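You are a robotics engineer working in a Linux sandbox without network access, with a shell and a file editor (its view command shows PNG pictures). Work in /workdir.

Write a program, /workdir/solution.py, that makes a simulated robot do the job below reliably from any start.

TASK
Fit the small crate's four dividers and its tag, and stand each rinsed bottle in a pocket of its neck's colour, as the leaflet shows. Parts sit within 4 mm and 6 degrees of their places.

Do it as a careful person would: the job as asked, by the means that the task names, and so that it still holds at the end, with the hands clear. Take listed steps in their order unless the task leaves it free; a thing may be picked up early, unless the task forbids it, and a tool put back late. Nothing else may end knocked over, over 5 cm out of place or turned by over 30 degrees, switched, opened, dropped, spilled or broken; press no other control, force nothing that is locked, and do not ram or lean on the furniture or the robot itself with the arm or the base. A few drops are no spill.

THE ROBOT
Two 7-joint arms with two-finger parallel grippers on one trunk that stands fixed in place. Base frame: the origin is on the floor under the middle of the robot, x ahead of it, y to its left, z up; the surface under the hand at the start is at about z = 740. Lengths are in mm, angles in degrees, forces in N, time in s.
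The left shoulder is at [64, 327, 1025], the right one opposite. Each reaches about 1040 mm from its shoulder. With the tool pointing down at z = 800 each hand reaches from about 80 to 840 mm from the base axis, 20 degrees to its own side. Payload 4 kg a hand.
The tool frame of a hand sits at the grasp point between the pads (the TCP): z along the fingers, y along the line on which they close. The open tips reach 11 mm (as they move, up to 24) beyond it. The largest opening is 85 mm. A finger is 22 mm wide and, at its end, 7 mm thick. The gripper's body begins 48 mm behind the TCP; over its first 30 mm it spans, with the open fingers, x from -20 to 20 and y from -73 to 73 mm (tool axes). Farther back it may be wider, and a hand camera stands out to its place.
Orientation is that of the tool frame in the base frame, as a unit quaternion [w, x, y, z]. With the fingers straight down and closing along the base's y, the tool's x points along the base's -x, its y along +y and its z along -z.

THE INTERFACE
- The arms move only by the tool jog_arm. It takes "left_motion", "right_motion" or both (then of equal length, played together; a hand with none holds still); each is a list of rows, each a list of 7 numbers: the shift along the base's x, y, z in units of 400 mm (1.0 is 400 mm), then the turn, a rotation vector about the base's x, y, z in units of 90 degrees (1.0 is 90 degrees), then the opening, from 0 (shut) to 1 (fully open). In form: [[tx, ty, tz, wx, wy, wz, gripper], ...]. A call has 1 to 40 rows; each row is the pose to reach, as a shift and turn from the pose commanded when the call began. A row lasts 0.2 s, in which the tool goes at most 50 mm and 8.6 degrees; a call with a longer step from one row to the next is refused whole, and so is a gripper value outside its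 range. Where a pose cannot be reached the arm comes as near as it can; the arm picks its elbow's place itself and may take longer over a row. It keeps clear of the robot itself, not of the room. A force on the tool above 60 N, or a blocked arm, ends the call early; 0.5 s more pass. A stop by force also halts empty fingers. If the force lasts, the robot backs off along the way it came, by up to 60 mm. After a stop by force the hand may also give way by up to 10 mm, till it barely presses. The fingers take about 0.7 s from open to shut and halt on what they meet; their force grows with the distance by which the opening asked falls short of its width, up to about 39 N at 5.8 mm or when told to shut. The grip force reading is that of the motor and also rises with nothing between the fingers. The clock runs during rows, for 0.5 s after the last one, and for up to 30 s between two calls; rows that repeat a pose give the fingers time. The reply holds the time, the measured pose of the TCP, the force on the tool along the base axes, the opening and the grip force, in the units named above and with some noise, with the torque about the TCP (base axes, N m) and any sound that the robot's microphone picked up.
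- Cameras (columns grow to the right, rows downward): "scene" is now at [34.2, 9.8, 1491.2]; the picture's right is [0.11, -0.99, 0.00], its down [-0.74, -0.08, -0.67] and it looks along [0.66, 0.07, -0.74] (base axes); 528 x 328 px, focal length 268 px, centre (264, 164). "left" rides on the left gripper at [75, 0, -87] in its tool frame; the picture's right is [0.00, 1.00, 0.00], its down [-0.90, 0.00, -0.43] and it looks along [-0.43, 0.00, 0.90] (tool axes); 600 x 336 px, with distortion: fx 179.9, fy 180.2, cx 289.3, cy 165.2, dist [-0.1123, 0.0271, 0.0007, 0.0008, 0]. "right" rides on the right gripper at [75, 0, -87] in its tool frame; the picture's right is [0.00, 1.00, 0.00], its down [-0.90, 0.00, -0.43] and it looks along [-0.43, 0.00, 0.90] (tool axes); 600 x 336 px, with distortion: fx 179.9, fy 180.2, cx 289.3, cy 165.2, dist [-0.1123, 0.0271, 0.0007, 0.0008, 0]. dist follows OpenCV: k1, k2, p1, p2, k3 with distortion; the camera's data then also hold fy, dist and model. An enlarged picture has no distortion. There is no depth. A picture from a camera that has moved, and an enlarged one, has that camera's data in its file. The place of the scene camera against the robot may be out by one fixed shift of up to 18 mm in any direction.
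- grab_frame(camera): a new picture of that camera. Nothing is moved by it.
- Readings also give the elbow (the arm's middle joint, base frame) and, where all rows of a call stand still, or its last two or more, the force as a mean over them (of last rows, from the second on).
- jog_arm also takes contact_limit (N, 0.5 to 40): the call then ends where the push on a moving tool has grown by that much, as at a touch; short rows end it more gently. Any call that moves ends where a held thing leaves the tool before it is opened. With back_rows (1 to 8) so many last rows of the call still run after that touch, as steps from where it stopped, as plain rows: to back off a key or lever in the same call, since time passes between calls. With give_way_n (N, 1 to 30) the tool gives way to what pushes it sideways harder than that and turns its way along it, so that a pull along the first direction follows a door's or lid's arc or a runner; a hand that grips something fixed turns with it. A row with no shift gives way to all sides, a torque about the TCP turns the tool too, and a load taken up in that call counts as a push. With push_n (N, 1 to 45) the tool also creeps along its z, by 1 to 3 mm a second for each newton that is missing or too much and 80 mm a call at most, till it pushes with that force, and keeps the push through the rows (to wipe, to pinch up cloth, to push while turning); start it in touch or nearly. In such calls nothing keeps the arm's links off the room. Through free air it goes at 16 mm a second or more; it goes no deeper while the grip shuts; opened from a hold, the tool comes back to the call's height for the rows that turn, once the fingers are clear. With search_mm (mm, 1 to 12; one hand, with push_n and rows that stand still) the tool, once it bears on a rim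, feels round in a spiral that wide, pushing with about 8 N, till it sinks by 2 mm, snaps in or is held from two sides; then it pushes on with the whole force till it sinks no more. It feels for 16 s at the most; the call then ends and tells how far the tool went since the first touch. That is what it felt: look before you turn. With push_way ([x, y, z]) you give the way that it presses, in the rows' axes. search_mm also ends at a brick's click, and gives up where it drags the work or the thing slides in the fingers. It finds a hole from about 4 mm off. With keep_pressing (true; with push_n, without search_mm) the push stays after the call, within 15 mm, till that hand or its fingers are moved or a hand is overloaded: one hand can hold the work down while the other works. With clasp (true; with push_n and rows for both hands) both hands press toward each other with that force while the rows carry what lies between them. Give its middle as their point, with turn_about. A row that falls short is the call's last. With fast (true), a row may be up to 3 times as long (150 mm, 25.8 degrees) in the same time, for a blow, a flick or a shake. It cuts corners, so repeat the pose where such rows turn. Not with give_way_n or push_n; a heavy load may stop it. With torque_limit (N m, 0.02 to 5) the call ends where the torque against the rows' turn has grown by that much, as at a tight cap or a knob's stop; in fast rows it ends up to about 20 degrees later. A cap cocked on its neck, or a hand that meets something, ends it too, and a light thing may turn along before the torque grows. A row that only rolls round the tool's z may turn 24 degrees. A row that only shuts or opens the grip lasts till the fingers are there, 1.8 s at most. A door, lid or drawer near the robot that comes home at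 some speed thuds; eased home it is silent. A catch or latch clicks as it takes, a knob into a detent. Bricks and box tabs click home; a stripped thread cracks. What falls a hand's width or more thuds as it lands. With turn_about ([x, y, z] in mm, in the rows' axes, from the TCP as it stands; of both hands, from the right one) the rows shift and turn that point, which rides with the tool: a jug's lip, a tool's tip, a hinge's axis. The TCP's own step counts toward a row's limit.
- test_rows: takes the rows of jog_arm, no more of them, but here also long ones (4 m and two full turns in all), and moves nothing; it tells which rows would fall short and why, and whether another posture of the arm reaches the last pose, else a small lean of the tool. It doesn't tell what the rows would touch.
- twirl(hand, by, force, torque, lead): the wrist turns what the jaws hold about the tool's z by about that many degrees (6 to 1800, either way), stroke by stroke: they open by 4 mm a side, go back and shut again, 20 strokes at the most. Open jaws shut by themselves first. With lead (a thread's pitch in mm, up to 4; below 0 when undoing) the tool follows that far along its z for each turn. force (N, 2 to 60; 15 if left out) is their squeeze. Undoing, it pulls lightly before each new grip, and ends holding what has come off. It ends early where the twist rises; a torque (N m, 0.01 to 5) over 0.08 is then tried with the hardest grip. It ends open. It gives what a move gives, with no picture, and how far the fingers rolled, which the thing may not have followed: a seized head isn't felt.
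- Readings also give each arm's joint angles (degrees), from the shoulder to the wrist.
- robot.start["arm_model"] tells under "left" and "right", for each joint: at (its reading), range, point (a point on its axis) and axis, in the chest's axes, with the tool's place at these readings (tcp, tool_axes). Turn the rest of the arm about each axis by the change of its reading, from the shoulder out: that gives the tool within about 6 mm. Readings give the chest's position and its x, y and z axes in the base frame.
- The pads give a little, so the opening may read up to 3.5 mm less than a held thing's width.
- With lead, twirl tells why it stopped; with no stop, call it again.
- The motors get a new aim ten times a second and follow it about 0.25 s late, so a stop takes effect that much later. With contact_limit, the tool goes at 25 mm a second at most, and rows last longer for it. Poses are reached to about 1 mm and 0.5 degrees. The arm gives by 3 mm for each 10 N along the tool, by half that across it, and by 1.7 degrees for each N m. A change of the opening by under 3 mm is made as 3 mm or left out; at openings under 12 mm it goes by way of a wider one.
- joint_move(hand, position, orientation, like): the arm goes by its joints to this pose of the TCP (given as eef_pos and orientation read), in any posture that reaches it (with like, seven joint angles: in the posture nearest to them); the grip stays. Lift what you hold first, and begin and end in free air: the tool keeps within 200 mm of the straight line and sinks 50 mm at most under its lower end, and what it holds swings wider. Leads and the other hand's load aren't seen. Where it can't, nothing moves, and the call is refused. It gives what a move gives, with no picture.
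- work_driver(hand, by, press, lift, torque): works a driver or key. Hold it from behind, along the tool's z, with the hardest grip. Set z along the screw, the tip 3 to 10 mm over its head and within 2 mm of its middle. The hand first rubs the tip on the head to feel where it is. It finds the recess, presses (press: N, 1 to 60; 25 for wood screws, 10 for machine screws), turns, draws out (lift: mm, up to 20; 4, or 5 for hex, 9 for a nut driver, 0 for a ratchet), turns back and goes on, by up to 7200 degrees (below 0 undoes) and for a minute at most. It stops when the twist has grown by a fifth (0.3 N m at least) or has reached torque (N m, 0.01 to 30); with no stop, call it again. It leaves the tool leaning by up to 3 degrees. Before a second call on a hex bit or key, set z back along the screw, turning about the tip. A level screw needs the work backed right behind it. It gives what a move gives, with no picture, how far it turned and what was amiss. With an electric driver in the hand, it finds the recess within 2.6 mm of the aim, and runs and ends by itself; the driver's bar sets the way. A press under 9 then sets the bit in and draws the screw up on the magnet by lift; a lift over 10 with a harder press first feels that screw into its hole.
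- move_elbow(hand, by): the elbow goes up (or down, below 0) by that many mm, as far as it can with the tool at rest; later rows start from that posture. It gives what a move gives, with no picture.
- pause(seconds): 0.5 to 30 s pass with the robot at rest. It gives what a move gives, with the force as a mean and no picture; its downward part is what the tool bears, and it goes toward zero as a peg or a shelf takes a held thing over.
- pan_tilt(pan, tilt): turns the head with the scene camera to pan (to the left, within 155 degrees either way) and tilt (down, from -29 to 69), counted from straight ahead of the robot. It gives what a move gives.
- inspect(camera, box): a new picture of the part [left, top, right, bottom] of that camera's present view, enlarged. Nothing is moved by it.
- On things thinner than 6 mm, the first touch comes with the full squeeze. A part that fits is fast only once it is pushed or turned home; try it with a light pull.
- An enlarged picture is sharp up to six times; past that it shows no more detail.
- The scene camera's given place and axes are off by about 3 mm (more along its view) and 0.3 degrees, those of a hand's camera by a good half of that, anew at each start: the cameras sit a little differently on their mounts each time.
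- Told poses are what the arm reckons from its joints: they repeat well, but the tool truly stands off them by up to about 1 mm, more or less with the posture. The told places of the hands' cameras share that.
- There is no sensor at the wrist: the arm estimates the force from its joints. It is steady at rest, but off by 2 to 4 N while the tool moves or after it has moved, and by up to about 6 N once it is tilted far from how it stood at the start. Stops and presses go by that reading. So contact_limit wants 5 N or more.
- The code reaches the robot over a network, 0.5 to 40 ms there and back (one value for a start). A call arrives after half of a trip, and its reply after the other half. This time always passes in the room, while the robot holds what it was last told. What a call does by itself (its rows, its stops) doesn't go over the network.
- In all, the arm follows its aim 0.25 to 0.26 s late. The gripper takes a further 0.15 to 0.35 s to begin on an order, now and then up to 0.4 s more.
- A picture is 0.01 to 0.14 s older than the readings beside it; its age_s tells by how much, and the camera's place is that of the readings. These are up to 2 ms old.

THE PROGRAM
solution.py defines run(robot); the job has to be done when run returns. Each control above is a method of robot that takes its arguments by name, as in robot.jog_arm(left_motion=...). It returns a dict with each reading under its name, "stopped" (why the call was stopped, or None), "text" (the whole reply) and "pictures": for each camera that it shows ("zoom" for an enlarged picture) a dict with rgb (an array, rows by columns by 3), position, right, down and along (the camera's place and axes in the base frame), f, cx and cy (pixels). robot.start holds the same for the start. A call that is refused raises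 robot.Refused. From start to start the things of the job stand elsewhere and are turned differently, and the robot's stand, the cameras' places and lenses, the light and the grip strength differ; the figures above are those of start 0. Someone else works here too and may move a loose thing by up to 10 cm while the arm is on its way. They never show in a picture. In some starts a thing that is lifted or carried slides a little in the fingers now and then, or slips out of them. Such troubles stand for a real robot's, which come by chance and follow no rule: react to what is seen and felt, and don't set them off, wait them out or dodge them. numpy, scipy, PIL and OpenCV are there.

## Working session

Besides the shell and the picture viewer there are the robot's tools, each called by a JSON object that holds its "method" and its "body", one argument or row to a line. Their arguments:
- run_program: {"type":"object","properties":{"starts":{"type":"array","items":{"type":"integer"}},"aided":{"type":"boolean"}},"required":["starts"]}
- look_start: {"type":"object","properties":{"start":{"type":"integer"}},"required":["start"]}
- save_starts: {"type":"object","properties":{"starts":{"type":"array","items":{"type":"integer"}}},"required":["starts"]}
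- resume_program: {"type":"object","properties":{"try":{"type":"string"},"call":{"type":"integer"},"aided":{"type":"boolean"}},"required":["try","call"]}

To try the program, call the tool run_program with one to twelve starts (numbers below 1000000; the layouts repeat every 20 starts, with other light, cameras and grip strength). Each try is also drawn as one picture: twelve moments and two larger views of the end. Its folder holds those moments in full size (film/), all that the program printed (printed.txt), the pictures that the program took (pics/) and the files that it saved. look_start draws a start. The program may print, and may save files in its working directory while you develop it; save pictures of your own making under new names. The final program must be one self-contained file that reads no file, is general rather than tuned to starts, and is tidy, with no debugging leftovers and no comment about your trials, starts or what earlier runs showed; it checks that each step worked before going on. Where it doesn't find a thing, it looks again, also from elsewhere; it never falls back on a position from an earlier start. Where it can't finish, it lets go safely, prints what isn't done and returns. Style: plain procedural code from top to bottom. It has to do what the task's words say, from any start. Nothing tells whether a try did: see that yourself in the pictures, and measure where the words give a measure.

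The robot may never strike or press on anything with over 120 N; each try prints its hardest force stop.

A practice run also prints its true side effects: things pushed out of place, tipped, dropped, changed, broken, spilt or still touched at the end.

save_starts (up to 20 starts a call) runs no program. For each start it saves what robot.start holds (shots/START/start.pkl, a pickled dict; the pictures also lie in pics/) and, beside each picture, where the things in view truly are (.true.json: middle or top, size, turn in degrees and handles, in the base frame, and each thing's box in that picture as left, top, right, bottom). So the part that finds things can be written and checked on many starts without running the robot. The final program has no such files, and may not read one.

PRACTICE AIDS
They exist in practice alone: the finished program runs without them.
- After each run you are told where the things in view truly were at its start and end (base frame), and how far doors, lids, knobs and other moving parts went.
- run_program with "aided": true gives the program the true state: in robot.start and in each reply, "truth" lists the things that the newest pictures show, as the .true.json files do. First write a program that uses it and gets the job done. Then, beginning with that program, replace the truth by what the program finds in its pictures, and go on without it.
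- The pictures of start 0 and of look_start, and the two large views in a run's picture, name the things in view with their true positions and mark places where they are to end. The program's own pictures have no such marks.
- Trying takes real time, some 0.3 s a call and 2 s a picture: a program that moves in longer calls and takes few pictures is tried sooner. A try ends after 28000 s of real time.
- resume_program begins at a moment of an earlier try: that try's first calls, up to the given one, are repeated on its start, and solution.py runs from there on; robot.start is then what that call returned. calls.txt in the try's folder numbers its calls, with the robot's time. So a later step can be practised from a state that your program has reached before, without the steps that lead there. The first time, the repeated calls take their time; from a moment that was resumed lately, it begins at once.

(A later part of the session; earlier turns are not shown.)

View /workdir/v/wall.png

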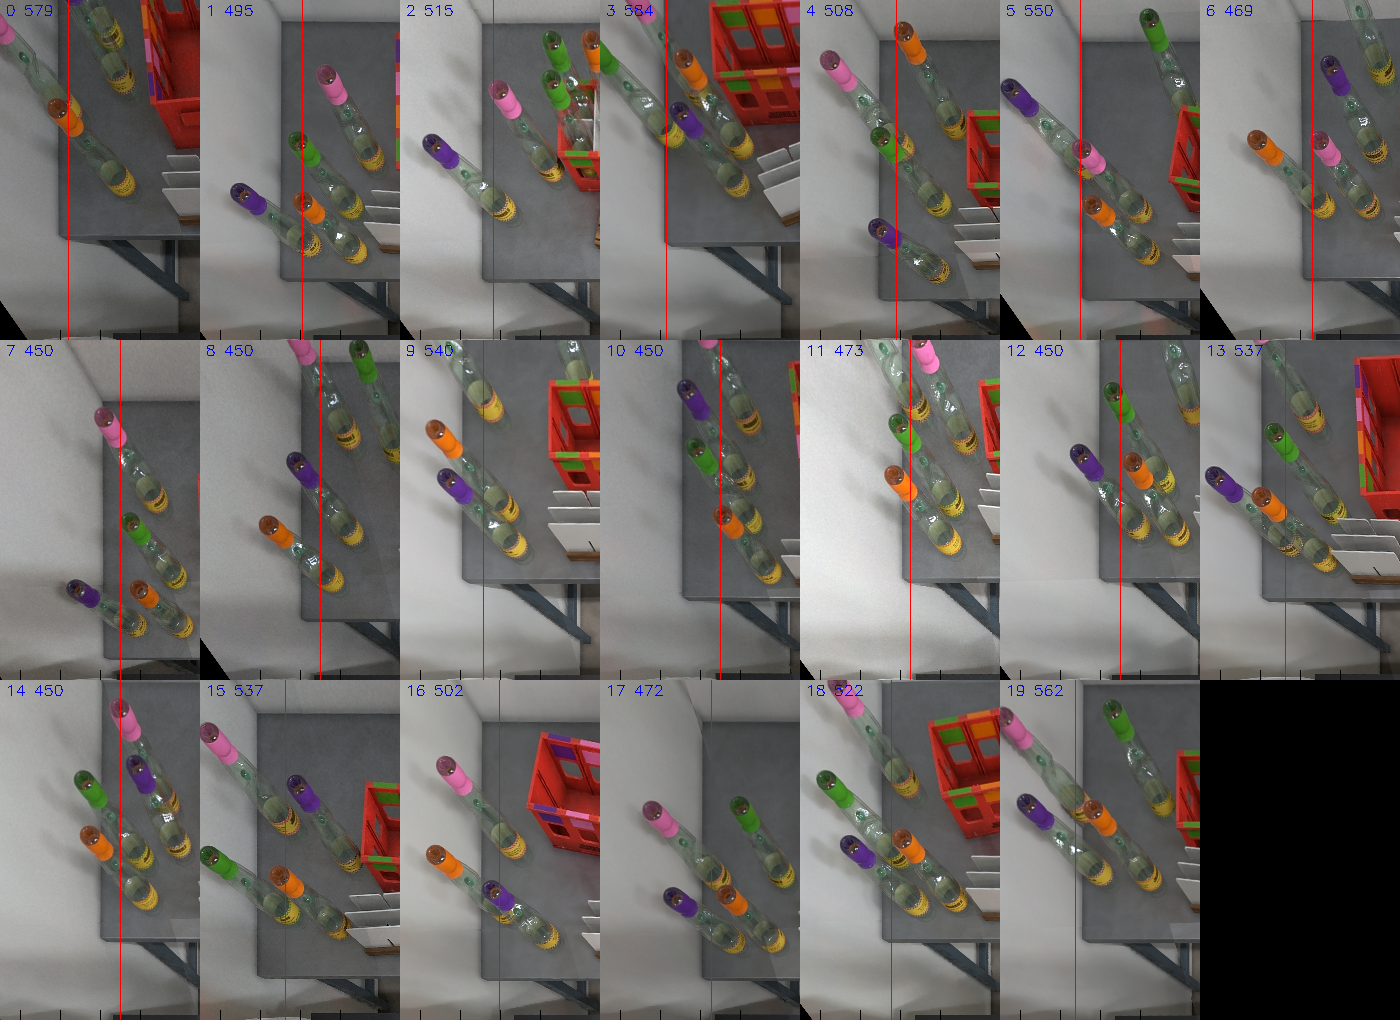

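```bash
cd /workdir && cat build.sh && wc -l src/*.py && cat src/b_plan.py
```

```text
#!/bin/sh
# build.sh [dev file] -> solution.py
cd /workdir; cat src/a_base.py src/b_plan.py src/c_see.py $(ls src/d_*.py 2>/dev/null) src/e_steps.py $1 > solution.py; python3 -m py_compile solution.py
   236 src/a_base.py
   262 src/b_plan.py
   112 src/c_see.py
   126 src/d_1core.py
    50 src/d_2things.py
    75 src/d_3bottles.py
    82 src/d_4parts.py
   202 src/d_5looks.py
   156 src/dev.py
    34 src/drop.py
   657 src/e_steps.py
    26 src/probe1.py
    24 src/probe2.py
    30 src/shove.py
    46 src/truth.py
  2118 total
# ---------------------------------------------------------------------------- the arms' model

def read_arm_model(start, hand):
    model = start["arm_model"][hand]
    chest, axes = np.array(start["chest position"]), np.array(start["chest axes"]).T
    spin = np.array([np.cross(np.eye(3), axis) for axis in unit(np.array(model["axis"]) @ axes.T)])
    points = np.array(model["point"]) @ axes.T + chest
    return {"at": np.array(model["at"]), "range": np.array(model["range"]), "points": points,
            "axes": unit(np.array(model["axis"]) @ axes.T), "spin": spin, "spin2": spin @ spin,
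            "tcp": axes @ model["tcp"] + chest, "tool": axes @ np.array(model["tool_axes"]).T,
            "shoulder": at_height(points[0], points[1][2])}


def forward(hand, q):
    """For rows of joint angles: the TCP, the tool's frame, and each joint's point and axis."""
    arm = S["arm"][hand]
    change = np.radians(np.atleast_2d(q) - arm["at"])[..., None, None]
    turns = np.eye(3) + np.sin(change) * arm["spin"] + (1 - np.cos(change)) * arm["spin2"]
    R, t = np.tile(np.eye(3), (len(turns), 1, 1)), np.zeros((len(turns), 3))
    points, axes = np.zeros((2, len(turns), 7, 3))
    for j in range(7):
        points[:, j], axes[:, j] = R @ arm["points"][j] + t, R @ arm["axes"][j]
        R = R @ turns[:, j]
        t = points[:, j] - R @ arm["points"][j]
    return R @ arm["tcp"] + t, R @ arm["tool"], points, axes


def inverse(hand, p, R, q, rounds):
    """Joint angles near q for the poses, by least motion as in jog_arm, and how far they miss."""
    low, high = S["arm"][hand]["range"].T
    for _ in range(rounds):
        tcp, tool, points, axes = forward(hand, q)
        error = np.hstack([(p - tcp) / 300.0, np.radians(turn_between(tool, R))])
        jacobian = np.concatenate([np.cross(axes, tcp[:, None] - points) / 300.0, axes], 2)
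        square = jacobian.transpose(0, 2, 1) @ jacobian + 1e-3 * np.eye(6)
        change = (jacobian @ np.linalg.solve(square, error[..., None]))[..., 0]
        change *= np.minimum(1.0, 0.5 / (abs(change).max(1, keepdims=True) + 1e-9))
        q = np.clip(q + np.degrees(change), low, high)
    return q, 300.0 * np.linalg.norm(error, axis=1)


def hand_balls(width):
    """Balls (x, y, z, radius) in the tool's frame that enclose the hand; the first six are its fingers."""
    pairs = [(0, width / 2 + 4, 12, 10), (0, width / 2 + 7, -10, 12), (0, width / 2 + 20, -36, 14),
             (0, 52, -70, 18), (0, 20, -66, 21), (58, 25, -150, 25)]
    single = [(-38, 0, -96, 19), (-38, 0, -122, 19), (82, 0, -104, 27), (0, 0, -115, 41),
              (0, 0, -165, 41), (0, 0, -215, 41), (0, 0, -262, 45), (0, 0, -WRIST_BACK, 50)]
    return np.array([(x, side * y, z, r) for x, y, z, r in pairs for side in (1, -1)] + single, float)


def balls_at(p, R, balls):
    return p[..., None, :] + balls[:, :3] @ np.swapaxes(R, -1, -2)


def link_balls(points):
    """Middles of balls of radius 50 along the upper arm and the forearm."""
    shoulder, elbow, wrist = points[:, 1], points[:, 3], points[:, 5]
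    return np.stack([shoulder + f * (elbow - shoulder) for f in (0.4, 0.6, 0.8, 1.0)]
                    + [elbow + f * (wrist - elbow) for f in (0.25, 0.5, 0.75)], 1)


def arm_balls(hand, q, width):
    """Middles and radii of the balls that enclose a whole arm."""
    tcp, tool, points, _ = forward(hand, q)
    balls = hand_balls(width)
    return (np.concatenate([balls_at(tcp, tool, balls), link_balls(points)], 1),
            np.concatenate([balls[:, 3], np.full(7, 50.0)]))


# ---------------------------------------------------------------------------- choosing routes

def penalty(margin, hard, soft):
    """0 where the margin is ample, growing as it shrinks, and unfit under the hard bound."""
    return 30.0 * np.clip((soft - margin) / (soft - hard), 0.0, 3.0) ** 2 + UNFIT * (margin < hard)


def is_upright(bottle):
    return bottle["axis"][2] > 0.9


def bottle_distance(points, bottle):
    foot, axis = bottle["foot"], bottle["axis"]
    body = segment_distance(points, foot + 25.0 * axis, foot + 125.0 * axis) - BOTTLE_RADIUS
    neck = segment_distance(points, foot + 125.0 * axis, foot + 213.0 * axis) - COLLAR_RADIUS - 3.0
    return np.minimum(body, neck)


def wall_distance(points):
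    """Walls stand left of and behind the table, no nearer than the things on it."""
    return np.minimum(W["left_bound"] - points[..., 1], W["far_bound"] - points[..., 0])


def clearance(points, radii, spare):
    """How far the balls keep from the standing bottles, the walls and the robot's mast."""
    gap = np.minimum(wall_distance(points), np.linalg.norm(points[..., :2], axis=-1) - 110.0)
    for bottle in W["bottles"]:
        if bottle is not spare and is_upright(bottle):
            gap = np.minimum(gap, bottle_distance(points, bottle))
    return (gap - radii).min(-1)


def low_clearance(points, radii):
    """How far the balls keep from the table, the crate, the rack and the tub."""
    gap = points[..., 2] - TABLE
    for place, half, top in W["boxes"].values():
        gap = np.minimum(gap, box_distance(points, place, half, top))
    return (gap - radii).min(-1)


def posture_cost(hand, q, width):
    """What speaks against postures: joints near their ends, links near the room or the other arm."""
    low, high = S["arm"][hand]["range"].T
    points, radii = arm_balls(hand, q, width)
    theirs, their_radii = arm_balls(other(hand), joints(other(hand)), opening(other(hand)))
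    apart = np.linalg.norm(points[:, :, None] - theirs[0], axis=-1) - radii[:, None] - their_radii
    return (penalty(np.minimum(q - low, high - q).min(1), 4.0, 20.0)
            + 0.5 * np.minimum(penalty(abs(q[:, 5]), 0.0, 20.0), 60.0)
            + penalty(clearance(points[:, -7:], radii[-7:], None), 0.0, 40.0)
            + penalty(points[:, -7:, 2].min(1) - 50.0 - RIM, 0.0, 40.0)
            + penalty(apart.min((1, 2)), 15.0, 50.0))


def wrist_span(hand, p, R):
    return np.linalg.norm(p - WRIST_BACK * R[..., 2] - S["arm"][hand]["shoulder"], axis=-1)


def within_reach(hand, p, R):
    """The pose, drawn level toward the shoulder as far as the arm's length asks."""
    out = p - WRIST_BACK * R[:, 2] - S["arm"][hand]["shoulder"]
    level = np.hypot(out[0], out[1])
    allowed = math.sqrt(max((WRIST_REACH - 15.0) ** 2 - out[2] ** 2, 100.0 ** 2))
    return p - at_height(out, 0.0) * max(0.0, 1.0 - allowed / level), R


def raised(hand, p, R):
    """The pose, lifted until the whole hand is over everything on the table."""
    balls = hand_balls(FULL_OPENING)
    lowest = (balls_at(p, R, balls)[:, 2] - balls[:, 3]).min()
    return within_reach(hand, p + UP * max(0.0, CLUTTER_TOP + 10.0 - lowest), R)


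def sampled(routes):
    """Routes of equally many poses, filled in with poses along their straight moves."""
    P = np.array([[p for p, _ in route] for route in routes])
    R = np.array([[r for _, r in route] for route in routes])
    places, frames = [P[:, 0]], [R[:, 0]]
    for k in range(1, P.shape[1]):
        shift, turn = P[:, k] - P[:, k - 1], turn_between(R[:, k - 1], R[:, k])
        count = math.ceil(max(np.linalg.norm(shift, axis=1).max() / 35.0,
                              np.linalg.norm(turn, axis=1).max() / 12.0, 0.1))
        for f in np.arange(1, count + 1) / count:
            places.append(P[:, k - 1] + f * shift)
            frames.append(turn_by(f * turn) @ R[:, k - 1])
    return np.stack(places, 1), np.stack(frames, 1)


def hand_cost(hand, routes, width, spare=None):
    """What speaks against routes, as far as the hand alone tells."""
    P, R = sampled(routes)
    balls = hand_balls(width)
    points = balls_at(P, R, balls)
    return (penalty(clearance(points, balls[:, 3], spare).min(1), 1.0, 18.0)
            + penalty(low_clearance(points[..., 6:, :], balls[6:, 3]).min(1), 1.0, 12.0)
            + penalty(WRIST_REACH + 12.0 - wrist_span(hand, P, R).max(1), 0.0, 45.0))


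def swing_cost(hand, start, goals):
    """What speaks against going by the joints from one posture to each of the goals."""
    q = (start + np.linspace(0.05, 1.0, 14)[:, None, None] * (goals - start)).reshape(-1, 7)
    points, radii = arm_balls(hand, q, FULL_OPENING)
    cost = (posture_cost(hand, q, FULL_OPENING)
            + penalty((points[..., 2] - radii).min(1) - CLUTTER_TOP, -20.0, 0.0)
            + penalty((wall_distance(points) - radii).min(1), -10.0, 10.0))
    return cost.reshape(14, -1).max(0) + abs(goals - start).max(1) / 15.0


def seeds(hand, p, R):
    """Postures to search from: the elbow up and swung to either side, the hand rolled both ways."""
    out = p - WRIST_BACK * R[:, 2] - S["arm"][hand]["shoulder"]
    toward = heading(out) * (-1.0 if hand == "left" else 1.0)
    return [[toward + swing, 25.0, 1.2 * swing, 85.0, 0.0, 65.0, roll]
            for swing in (-35.0, 0.0, 25.0, 50.0) for roll in (-110.0, 0.0, 110.0)]


def choose(hand, routes, costs, width, spare=None):
    """The best of the routes: its number, the posture in which to come down to it and its cost."""
    routes = [[raised(hand, *route[0])] + route for route in routes]
    costs = np.asarray(costs, float) + hand_cost(hand, routes, width, spare)
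    best = None, None, UNFIT
    for batch in np.array_split(np.argsort(costs), math.ceil(len(costs) / 24))[:5]:
        if costs[batch[0]] >= best[2]:
            break
        starts = [[joints(hand)] + seeds(hand, *routes[i][0]) for i in batch]
        which = np.repeat(np.arange(len(batch)), len(starts[0]))
        P, R = sampled([routes[i] for i in batch])
        first, miss = inverse(hand, P[which, 0], R[which, 0], np.concatenate(starts), 25)
        which, first = which[miss < 2.0], first[miss < 2.0]
        if len(which) == 0:
            continue
        q, worst = first, np.zeros(len(which))
        for k in range(P.shape[1]):
            q, miss = inverse(hand, P[which, k], R[which, k], q, 3)
            worst = np.maximum(worst, posture_cost(hand, q, width) + UNFIT * (miss > 4.0))
        coming = np.minimum(swing_cost(hand, joints(hand), first), 15.0 + swing_cost(hand, HOME, first))
        total = costs[batch[which]] + worst + coming
        k = total.argmin()
        if total[k] < best[2]:
            best = int(batch[which[k]]), first[k], total[k]
    return best


def swing(hand, goal, splits=2):
    """Go to a posture by the joints, in shorter legs if the robot refuses the whole."""
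    start = joints(hand)
    if abs(goal - start).max() < 1.5:
        return
    tcp, tool, _, _ = forward(hand, goal)
    x, y, z, w = Rotation.from_matrix(tool[0]).as_quat()
    try:
        reply = call("joint_move", hand=hand, position=tcp[0].tolist(), like=goal.tolist(),
                     orientation=[float(w), float(x), float(y), float(z)])
    except S["robot"].Refused as refusal:
        if splits == 0:
            raise Setback(str(refusal))
        swing(hand, (start + goal) / 2, splits - 1)
        swing(hand, goal, splits - 1)
        return
    note_aim(hand, None if reply["stopped"] else (tcp[0], tool[0]))
    if reply["stopped"]:
        raise Setback(reply["stopped"])


def rise(hand):
    """Lift the hand over everything on the table."""
    goal = raised(hand, *pose(hand))
    if np.linalg.norm(goal[0] - pose(hand)[0]) > 8.0:
        move(hand, goal)


def go_home(hand):
    if abs(joints(hand) - HOME).max() > 25.0 or np.linalg.norm(pose(hand)[0] - forward(hand, HOME)[0][0]) > 10.0:
        rise(hand)
        if joints(hand)[1] < -25.0:        # the upper arm leans out: raise it before it swings round
            swing(hand, joints(hand) + (HOME - joints(hand)) * [0.25, 0.85, 0.25, 0.25, 0.25, 0.25, 0.25])
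        swing(hand, HOME)


def begin_route(hand, what, routes, costs, width, spare=None):
    """Choose among the routes, bring the hand to the first pose of the best and return its number."""
    rise(hand)
    best, posture, _ = choose(hand, routes, costs, width, spare)
    if best is None:
        W["crowded"] = np.array([p[:2] for p, _ in routes[0] if p[2] < CLUTTER_TOP]).reshape(-1, 2)
        raise Setback(f"the {hand} hand has no clear way to {what}")
    if swing_cost(hand, joints(hand), posture[None])[0] > 15.0 + swing_cost(hand, HOME, posture[None])[0]:
        swing(hand, HOME)
    set_grip(hand, width)
    swing(hand, posture)
    move(hand, routes[best][0])
    return best
```

```bash
cd /workdir && cat src/a_base.py && cat fk.sh && cat src/truth.py && cat t_wall.py
```

```text
"""Fit the crate's dividers, sort the bottles into it and put its tag in, in the leaflet's order.

Lengths are in mm and angles in degrees, in the robot's base frame. The crate's own frame has
its origin in the middle of the pockets and x toward the purple end.
"""
import itertools
import math

import cv2
import numpy as np
from scipy.sparse.csgraph import dijkstra
from scipy.spatial import Delaunay
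from scipy.spatial.transform import Rotation

# ---------------------------------------------------------------------------- the things

TABLE = 740.0
MIDDLE = np.array([580.0, 60.0, 0.0])      # of the part of the table that is searched
COLOURS = ("green", "orange", "pink", "purple")
PITCH = 69.0                       # from pocket to pocket
RIM = TABLE + 120.0
FLOOR = TABLE + 6.0                # inside the crate
CRATE_HALF = np.array([153.0, 82.0])
RIM_CORNERS = [(x, y, RIM) for x in (-150.0, 150.0) for y in (-90.0, 90.0)]
HOLDER_X, HOLDER_TOP, HOLDER_FLOOR = 145.5, TABLE + 102.0, TABLE + 75.0
LONG, SHORT, DIVIDER_HEIGHT, THICK = 274.0, 136.0, 110.0, 3.0
TAG_WIDTH, TAG_HEIGHT = 50.0, 75.0
CORNER = 4.0                       # the radius of a divider's corners
RACK_HALF, RACK_FLOOR, RACK_TOP = np.array([150.0, 44.5]), TABLE + 8.0, TABLE + 26.0
RACK_SLOTS = [(LONG, 0.0, 34.0), (SHORT, -80.0, 0.0), (SHORT, 80.0, 0.0), (SHORT, -80.0, -34.0)]
TUB_HALF, TUB_RIM = np.array([185.0, 149.0]), TABLE + 70.0
BOTTLE_HEIGHT, BOTTLE_RADIUS, COLLAR_RADIUS = 228.0, 29.0, 18.0
COLLAR_MIDDLE, COLLAR_GRIP, BODY_GRIP = 205.0, 215.0, 100.0        # above the bottle's foot
WALL_MIDDLE, WALL_THICK = 75.5, 13.0       # of the crate's long walls, at the rim
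CLUTTER_TOP = TABLE + 270.0        # nothing on the table is taller
PATCH_Y, PATCH_HALF = 75.15, (24.25, 5.15)  # of the coloured patches on the rim
HUES = {                           # hue, its tolerance, least and most saturation
    "red": (3, 11, 0.4, 2), "orange": (25, 11, 0.64, 2), "yellow": (47, 10, 0.42, 2),
    "green": (100, 30, 0.42, 2), "teal": (179, 14, 0.3, 2), "blue": (222, 16, 0.35, 2),
    "purple": (275, 31, 0.3, 2), "pink": (333, 22, 0.25, 0.68), "brown": (27, 10, 0.33, 0.7)}

# ---------------------------------------------------------------------------- the robot

HANDS = ("left", "right")
UP = np.array([0.0, 0.0, 1.0])
FINGERS_DOWN = np.diag([1.0, -1.0, -1.0])  # the hand's camera is on the far side
HOME = np.array([0.0, -8.0, 0.0, 72.0, 0.0, 90.0, 0.0])
CAMERA = np.array([75.0, 0.0, -87.0])      # in the tool's frame
WRIST_BACK = 309.0                 # from the TCP to the wrist's middle
WRIST_REACH = 715.0                # from the shoulder, with the elbow still a little bent
FULL_OPENING = 85.0
TIP = 24.0                         # from the TCP to the ends of the shut fingers
UNFIT = 1000.0                     # the cost from which a route is not taken

# ---------------------------------------------------------------------------- how things are handled

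PLATE_GRIP, TAG_GRIP = DIVIDER_HEIGHT - 8.0, TAG_HEIGHT - 3.0      # the TCP above their lower edge
BODY_SHORT = 4.0                   # the TCP stays this far short of a lying bottle's axis
PLATE_OPENING, TAG_OPENING, COLLAR_OPENING, BODY_OPENING = 24.0, 62.0, 56.0, 68.0
PLATE_CARRY, BOTTLE_CARRY = RIM + PLATE_GRIP + 18.0, RIM + COLLAR_GRIP + 20.0    # heights of the TCP
TAG_CARRY, HAND_OVER = RIM + TAG_GRIP + 8.0, TABLE + 210.0
PLATE_TILTS, BOTTLE_TILTS, TAG_TILTS = (0, 12, -12, 25, -25), (0, 14, 27, 40), (10, 17, 25)
SWIVELS = np.array([0.0, -25.0, 25.0, -50.0, 50.0, -80.0, 80.0])
CENTRED = 2.0                      # a bottle this near to its pocket's middle is left there
TRIES = 5                          # at each step
NUDGES = [(0, 0, 0), (1.5, 0, 0), (-1.5, 0, 0), (0, 1.5, 0), (0, -1.5, 0), (3, 0, 0), (-3, 0, 0)]

S = {}    # the robot, its latest readings and its models
W = {}    # what has been seen of the table


class Setback(Exception):
    """A step did not work; it may be tried again after a new look."""


# ---------------------------------------------------------------------------- geometry

def unit(v):
    return np.asarray(v, float) / np.linalg.norm(v, axis=-1, keepdims=True)


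def turn_by(vector):
    """The rotation matrix of a rotation vector in degrees."""
    return Rotation.from_rotvec(vector, degrees=True).as_matrix()


def turn_between(a, b):
    """The rotation vector, in degrees, that takes the frames a to the frames b."""
    return Rotation.from_matrix(b @ np.swapaxes(a, -1, -2)).as_rotvec(degrees=True)


def yawed(angle):
    c, s = math.cos(math.radians(angle)), math.sin(math.radians(angle))
    return np.array([[c, -s, 0.0], [s, c, 0.0], [0.0, 0.0, 1.0]])


def heading(v):
    return math.degrees(math.atan2(v[1], v[0]))


def wrapped(angle):
    return (angle + 180.0) % 360.0 - 180.0


def frame(z, x):
    """The frame with this z axis whose x axis is nearest to x."""
    z = unit(z)
    x = unit(x - z * np.dot(x, z))
    return np.stack([x, np.cross(z, x), z], axis=1)


def pointing(yaw, tilt=0.0):
    """The tool with its camera toward yaw and its fingers leaning that way by tilt."""
    return yawed(yaw) @ turn_by([0.0, -tilt, 0.0]) @ FINGERS_DOWN


def at_height(p, z):
    return np.array([p[0], p[1], z])


def placed(place, points):
    """Points of a thing's own frame in the base frame; place is its x, y and yaw."""
    return np.asarray(points, float) @ yawed(place[2]).T + [place[0], place[1], 0.0]


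def place_in(place, x, y, turn=0.0):
    """A place that is given in a thing's own frame."""
    return np.array([*placed(place, [x, y, 0.0])[:2], place[2] + turn])


def box_distance(points, place, half, top):
    """How far the points are from a box that stands on the table; below 0 inside it."""
    local = (points - [place[0], place[1], 0.0]) @ yawed(place[2])
    d = np.stack([abs(local[..., 0]) - half[0], abs(local[..., 1]) - half[1], local[..., 2] - top], -1)
    return np.linalg.norm(np.maximum(d, 0.0), axis=-1) + np.minimum(d.max(-1), 0.0)


def segment_distance(points, a, b):
    along = np.clip(((points - a) * (b - a)).sum(-1) / (((b - a) ** 2).sum(-1) + 1e-9), 0.0, 1.0)
    return np.linalg.norm(points - a - along[..., None] * (b - a), axis=-1)


def pocket(crate, colour, side):
    """The middle of a pocket's floor."""
    return placed(crate, [(COLOURS.index(colour) - 1.5) * PITCH, side * PITCH / 2, FLOOR])


# ---------------------------------------------------------------------------- readings and moves

def call(control, **arguments):
    reply = getattr(S["robot"], control)(**arguments)
    if "left_eef_pos" in reply:
        S["now"] = reply
    return reply


def pose(hand):
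    """The TCP and the tool's frame, as last commanded."""
    return S["aim"][hand]


def note_aim(hand, goal=None):
    """Keep the pose that was asked for if the hand is there, else the one that it reads."""
    w, x, y, z = S["now"][hand + "_orientation"]
    p, R = np.array(S["now"][hand + "_eef_pos"], float), Rotation.from_quat([x, y, z, w]).as_matrix()
    there = goal and np.linalg.norm(p - goal[0]) < 1.3 and np.linalg.norm(turn_between(R, goal[1])) < 0.5
    S["aim"][hand] = goal if there else (p, R)


def joints(hand):
    return np.array(S["now"][hand + "_joint angles"], float)


def opening(hand):
    return S["now"][hand + "_opening"]


def other(hand):
    return "right" if hand == "left" else "left"


def send(hand, path, **options):
    """Run poses as rows of one call and return why it stopped, if it did."""
    p0, R0 = pose(hand)
    grip = S["grip"][hand] / FULL_OPENING
    rows = [[float(v) for v in (*(p - p0) / 400.0, *turn_between(R0, R) / 90.0, grip)] for p, R in path]
    stopped = call("jog_arm", **{hand + "_motion": rows}, **options)["stopped"]
    note_aim(hand, None if stopped else path[-1])
    return stopped


def eased(a, b, step):
    """The poses of a straight move from a to b that starts and ends gently."""
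    turn = turn_between(a[1], b[1])
    count = math.ceil(max(np.linalg.norm(b[0] - a[0]) / step, np.linalg.norm(turn) / (step / 5.6), 1e-6)) + 2
    speed = np.minimum(np.minimum(np.arange(1, count + 1), np.arange(count, 0, -1)), 3)
    return [(a[0] + f * (b[0] - a[0]), turn_by(f * turn) @ a[1]) for f in np.cumsum(speed) / speed.sum()]


def move(hand, *poses, step=45.0):
    """Go through the poses in straight lines, in free air."""
    for goal in poses:
        if np.allclose(pose(hand)[0], goal[0], atol=0.05) and np.allclose(pose(hand)[1], goal[1], atol=1e-3):
            continue
        path = eased(pose(hand), goal, step)
        for first in range(0, len(path), 22):
            stopped = send(hand, path[first:first + 22])
            if stopped:
                raise Setback(stopped)
        if np.linalg.norm(pose(hand)[0] - goal[0]) > 12.0:
            raise Setback(f"the {hand} hand fell short")


def feel(hand, goal, limit=7.0, first=0.0, last=0.0):
    """Creep to a pose, most gently over the first and the last stretch; True if something was touched."""
    p, R = pose(hand)
    length, runs = max(np.linalg.norm(goal[0] - p), 0.1), [0.0]
    while runs[-1] < length:
        quick = min(20.0, length - last - runs[-1]) if runs[-1] >= first else 0.0
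        runs.append(min(length, runs[-1] + max(2.5, quick)))
    turn = turn_between(R, goal[1])
    path = [(p + f * (goal[0] - p), turn_by(f * turn) @ R) for f in np.array(runs[1:]) / length]
    return any(send(hand, path[k:k + 40], contact_limit=limit) for k in range(0, len(path), 40))


def set_grip(hand, width):
    if abs(width - S["grip"][hand]) > 1.0:
        S["grip"][hand] = width
        send(hand, [pose(hand)] * 2)


def shifted(hand, by):
    p, R = pose(hand)
    return p + by, R


#!/bin/sh
# planning check on the kinematic fake, all layouts (or those given)
cd /workdir; export OMP_NUM_THREADS=1
cat src/a_base.py src/b_plan.py src/c_see.py src/d_*.py src/e_steps.py src/truth.py > v/fakesol.py
if [ $# -gt 0 ]; then python3 fake.py "$@"; else python3 fake.py 0 1 2 3 4 5 6 7 8 9 > v/fa.txt & python3 fake.py 10 11 12 13 14 15 16 17 18 19 > v/fb.txt; wait; cat v/fa.txt v/fb.txt; fi


# ======== truth-based looks, for fake.py only ========
import time
D = {}
np.set_printoptions(precision=1, suppress=True, linewidth=220)
def named(name): return [t for t in S["robot"].truth() if t["name"] == name]
def tplace(t): return np.array([*t["centre"][:2], t["yaw"]], float)
def tcrate(): return place_in(tplace(named("small crate")[0]), -4.5, 0)
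def survey(thorough):
    if S.get("try_above"):
        globals()["panorama"] = lambda c: None
        look_from_above("right", -200.0); look_from_above("left", 220.0)
    W["bottles"] = [b for b in W["bottles"] if "side" in b]
    set_crate(tcrate()); set_tub(tplace(named("small tub")[0]))
    W["plates"] = [{"length": LONG if t["name"][0] == "l" else SHORT, "place": tplace(t), "slot": None, "leans": False} for t in named("long divider") + named("short divider")
                   if box_distance(np.array(t["centre"], float), *W["boxes"]["crate"]) > 0]
    rk = named("divider rack")
    set_rack(tplace(rk[0]) if rk else W["boxes"]["rack"][0] if "rack" in W["boxes"] else place_in(tplace(named("long divider")[0]), 0, -34))
    W["tag"] = tplace(named("crate tag")[0])
    for t in S["robot"].T:
        if t["name"].endswith("bottle"):
            b = {"colour": t["name"].split("-")[0], "foot": t["p"] - 114 * t["R"][:, 2], "axis": t["R"][:, 2]}
            if all(np.linalg.norm(o["foot"] - b["foot"]) > 20 for o in W["bottles"]): W["bottles"].append(b)
    note_ground(); W["stale"] = False
    print("SURVEY", W["crate"], len(W["plates"]), len(W["bottles"]), W["left_bound"], "reach", reach_left_over(W["crate"][None]))
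def crate_pictures(c): return None, None
def find_crate(*a): return 1
def true_hand_camera(*a): pass
def true_scene_camera(*a): return 0
def see_crate(hand): set_crate(tcrate())
def see_plate(*a): pass
def see_tag(*a): pass
def divider_shows(*a): return True
def see_bottle(hand, bottle):
    mid = bottle["foot"] + 114 * bottle["axis"]
    t = min(named(bottle["colour"] + "-necked bottle"), key=lambda t: np.linalg.norm(t["centre"] - mid))
    bottle["foot"] = bottle["foot"] + t["centre"] - mid
_choose = choose
def choose(hand, routes, costs, width, spare=None):
    b = _choose(hand, routes, costs, width, spare)
    print("CHOOSE", hand, len(routes), "->", b[0], "cost", round(float(b[2]), 1), "prior", None if b[0] is None else round(float(costs[b[0]]), 1), b[1])
    return b
_attempt = attempt
def attempt(what, step, *a):
    print("=====", what, "t", S["now"]["time"]); return _attempt(what, step, *a)
from lg import *
import re,sys
m=loadsol()
st=pickle.load(open(sorted(glob.glob('shots/*/start.pkl'))[0],'rb'))
m.S['arm']={h:m.read_arm_model(st,h) for h in m.HANDS}
for run in runs(*sys.argv[1:]):
    L=logs(run); lb=L[-1]['world']['left_bound']
    rows=[(int(re.search(r'#(\d+)',l).group(1)),eval(l.split('q=')[1].split(']')[0]+']')) for l in open(run+'/log.txt') if re.search(r'#\d+ t=\S+ \w+ l ',l)]
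    q=np.array([r[1] for r in rows],float)
    pts,rad=m.arm_balls('left',q,56.)
    link=pts[:,-7:,1].max(1); hand=(pts[:,:-7,1]+rad[:-7]).max(1)
    k=link.argmax()
    print(run,int(run.split('start')[1])%20,'bound',round(lb),'link y',round(link[k]),'gap',round(lb-link[k]-50),'call',rows[k][0],rows[k][1],'hand gap',round(lb-hand.max()))
```

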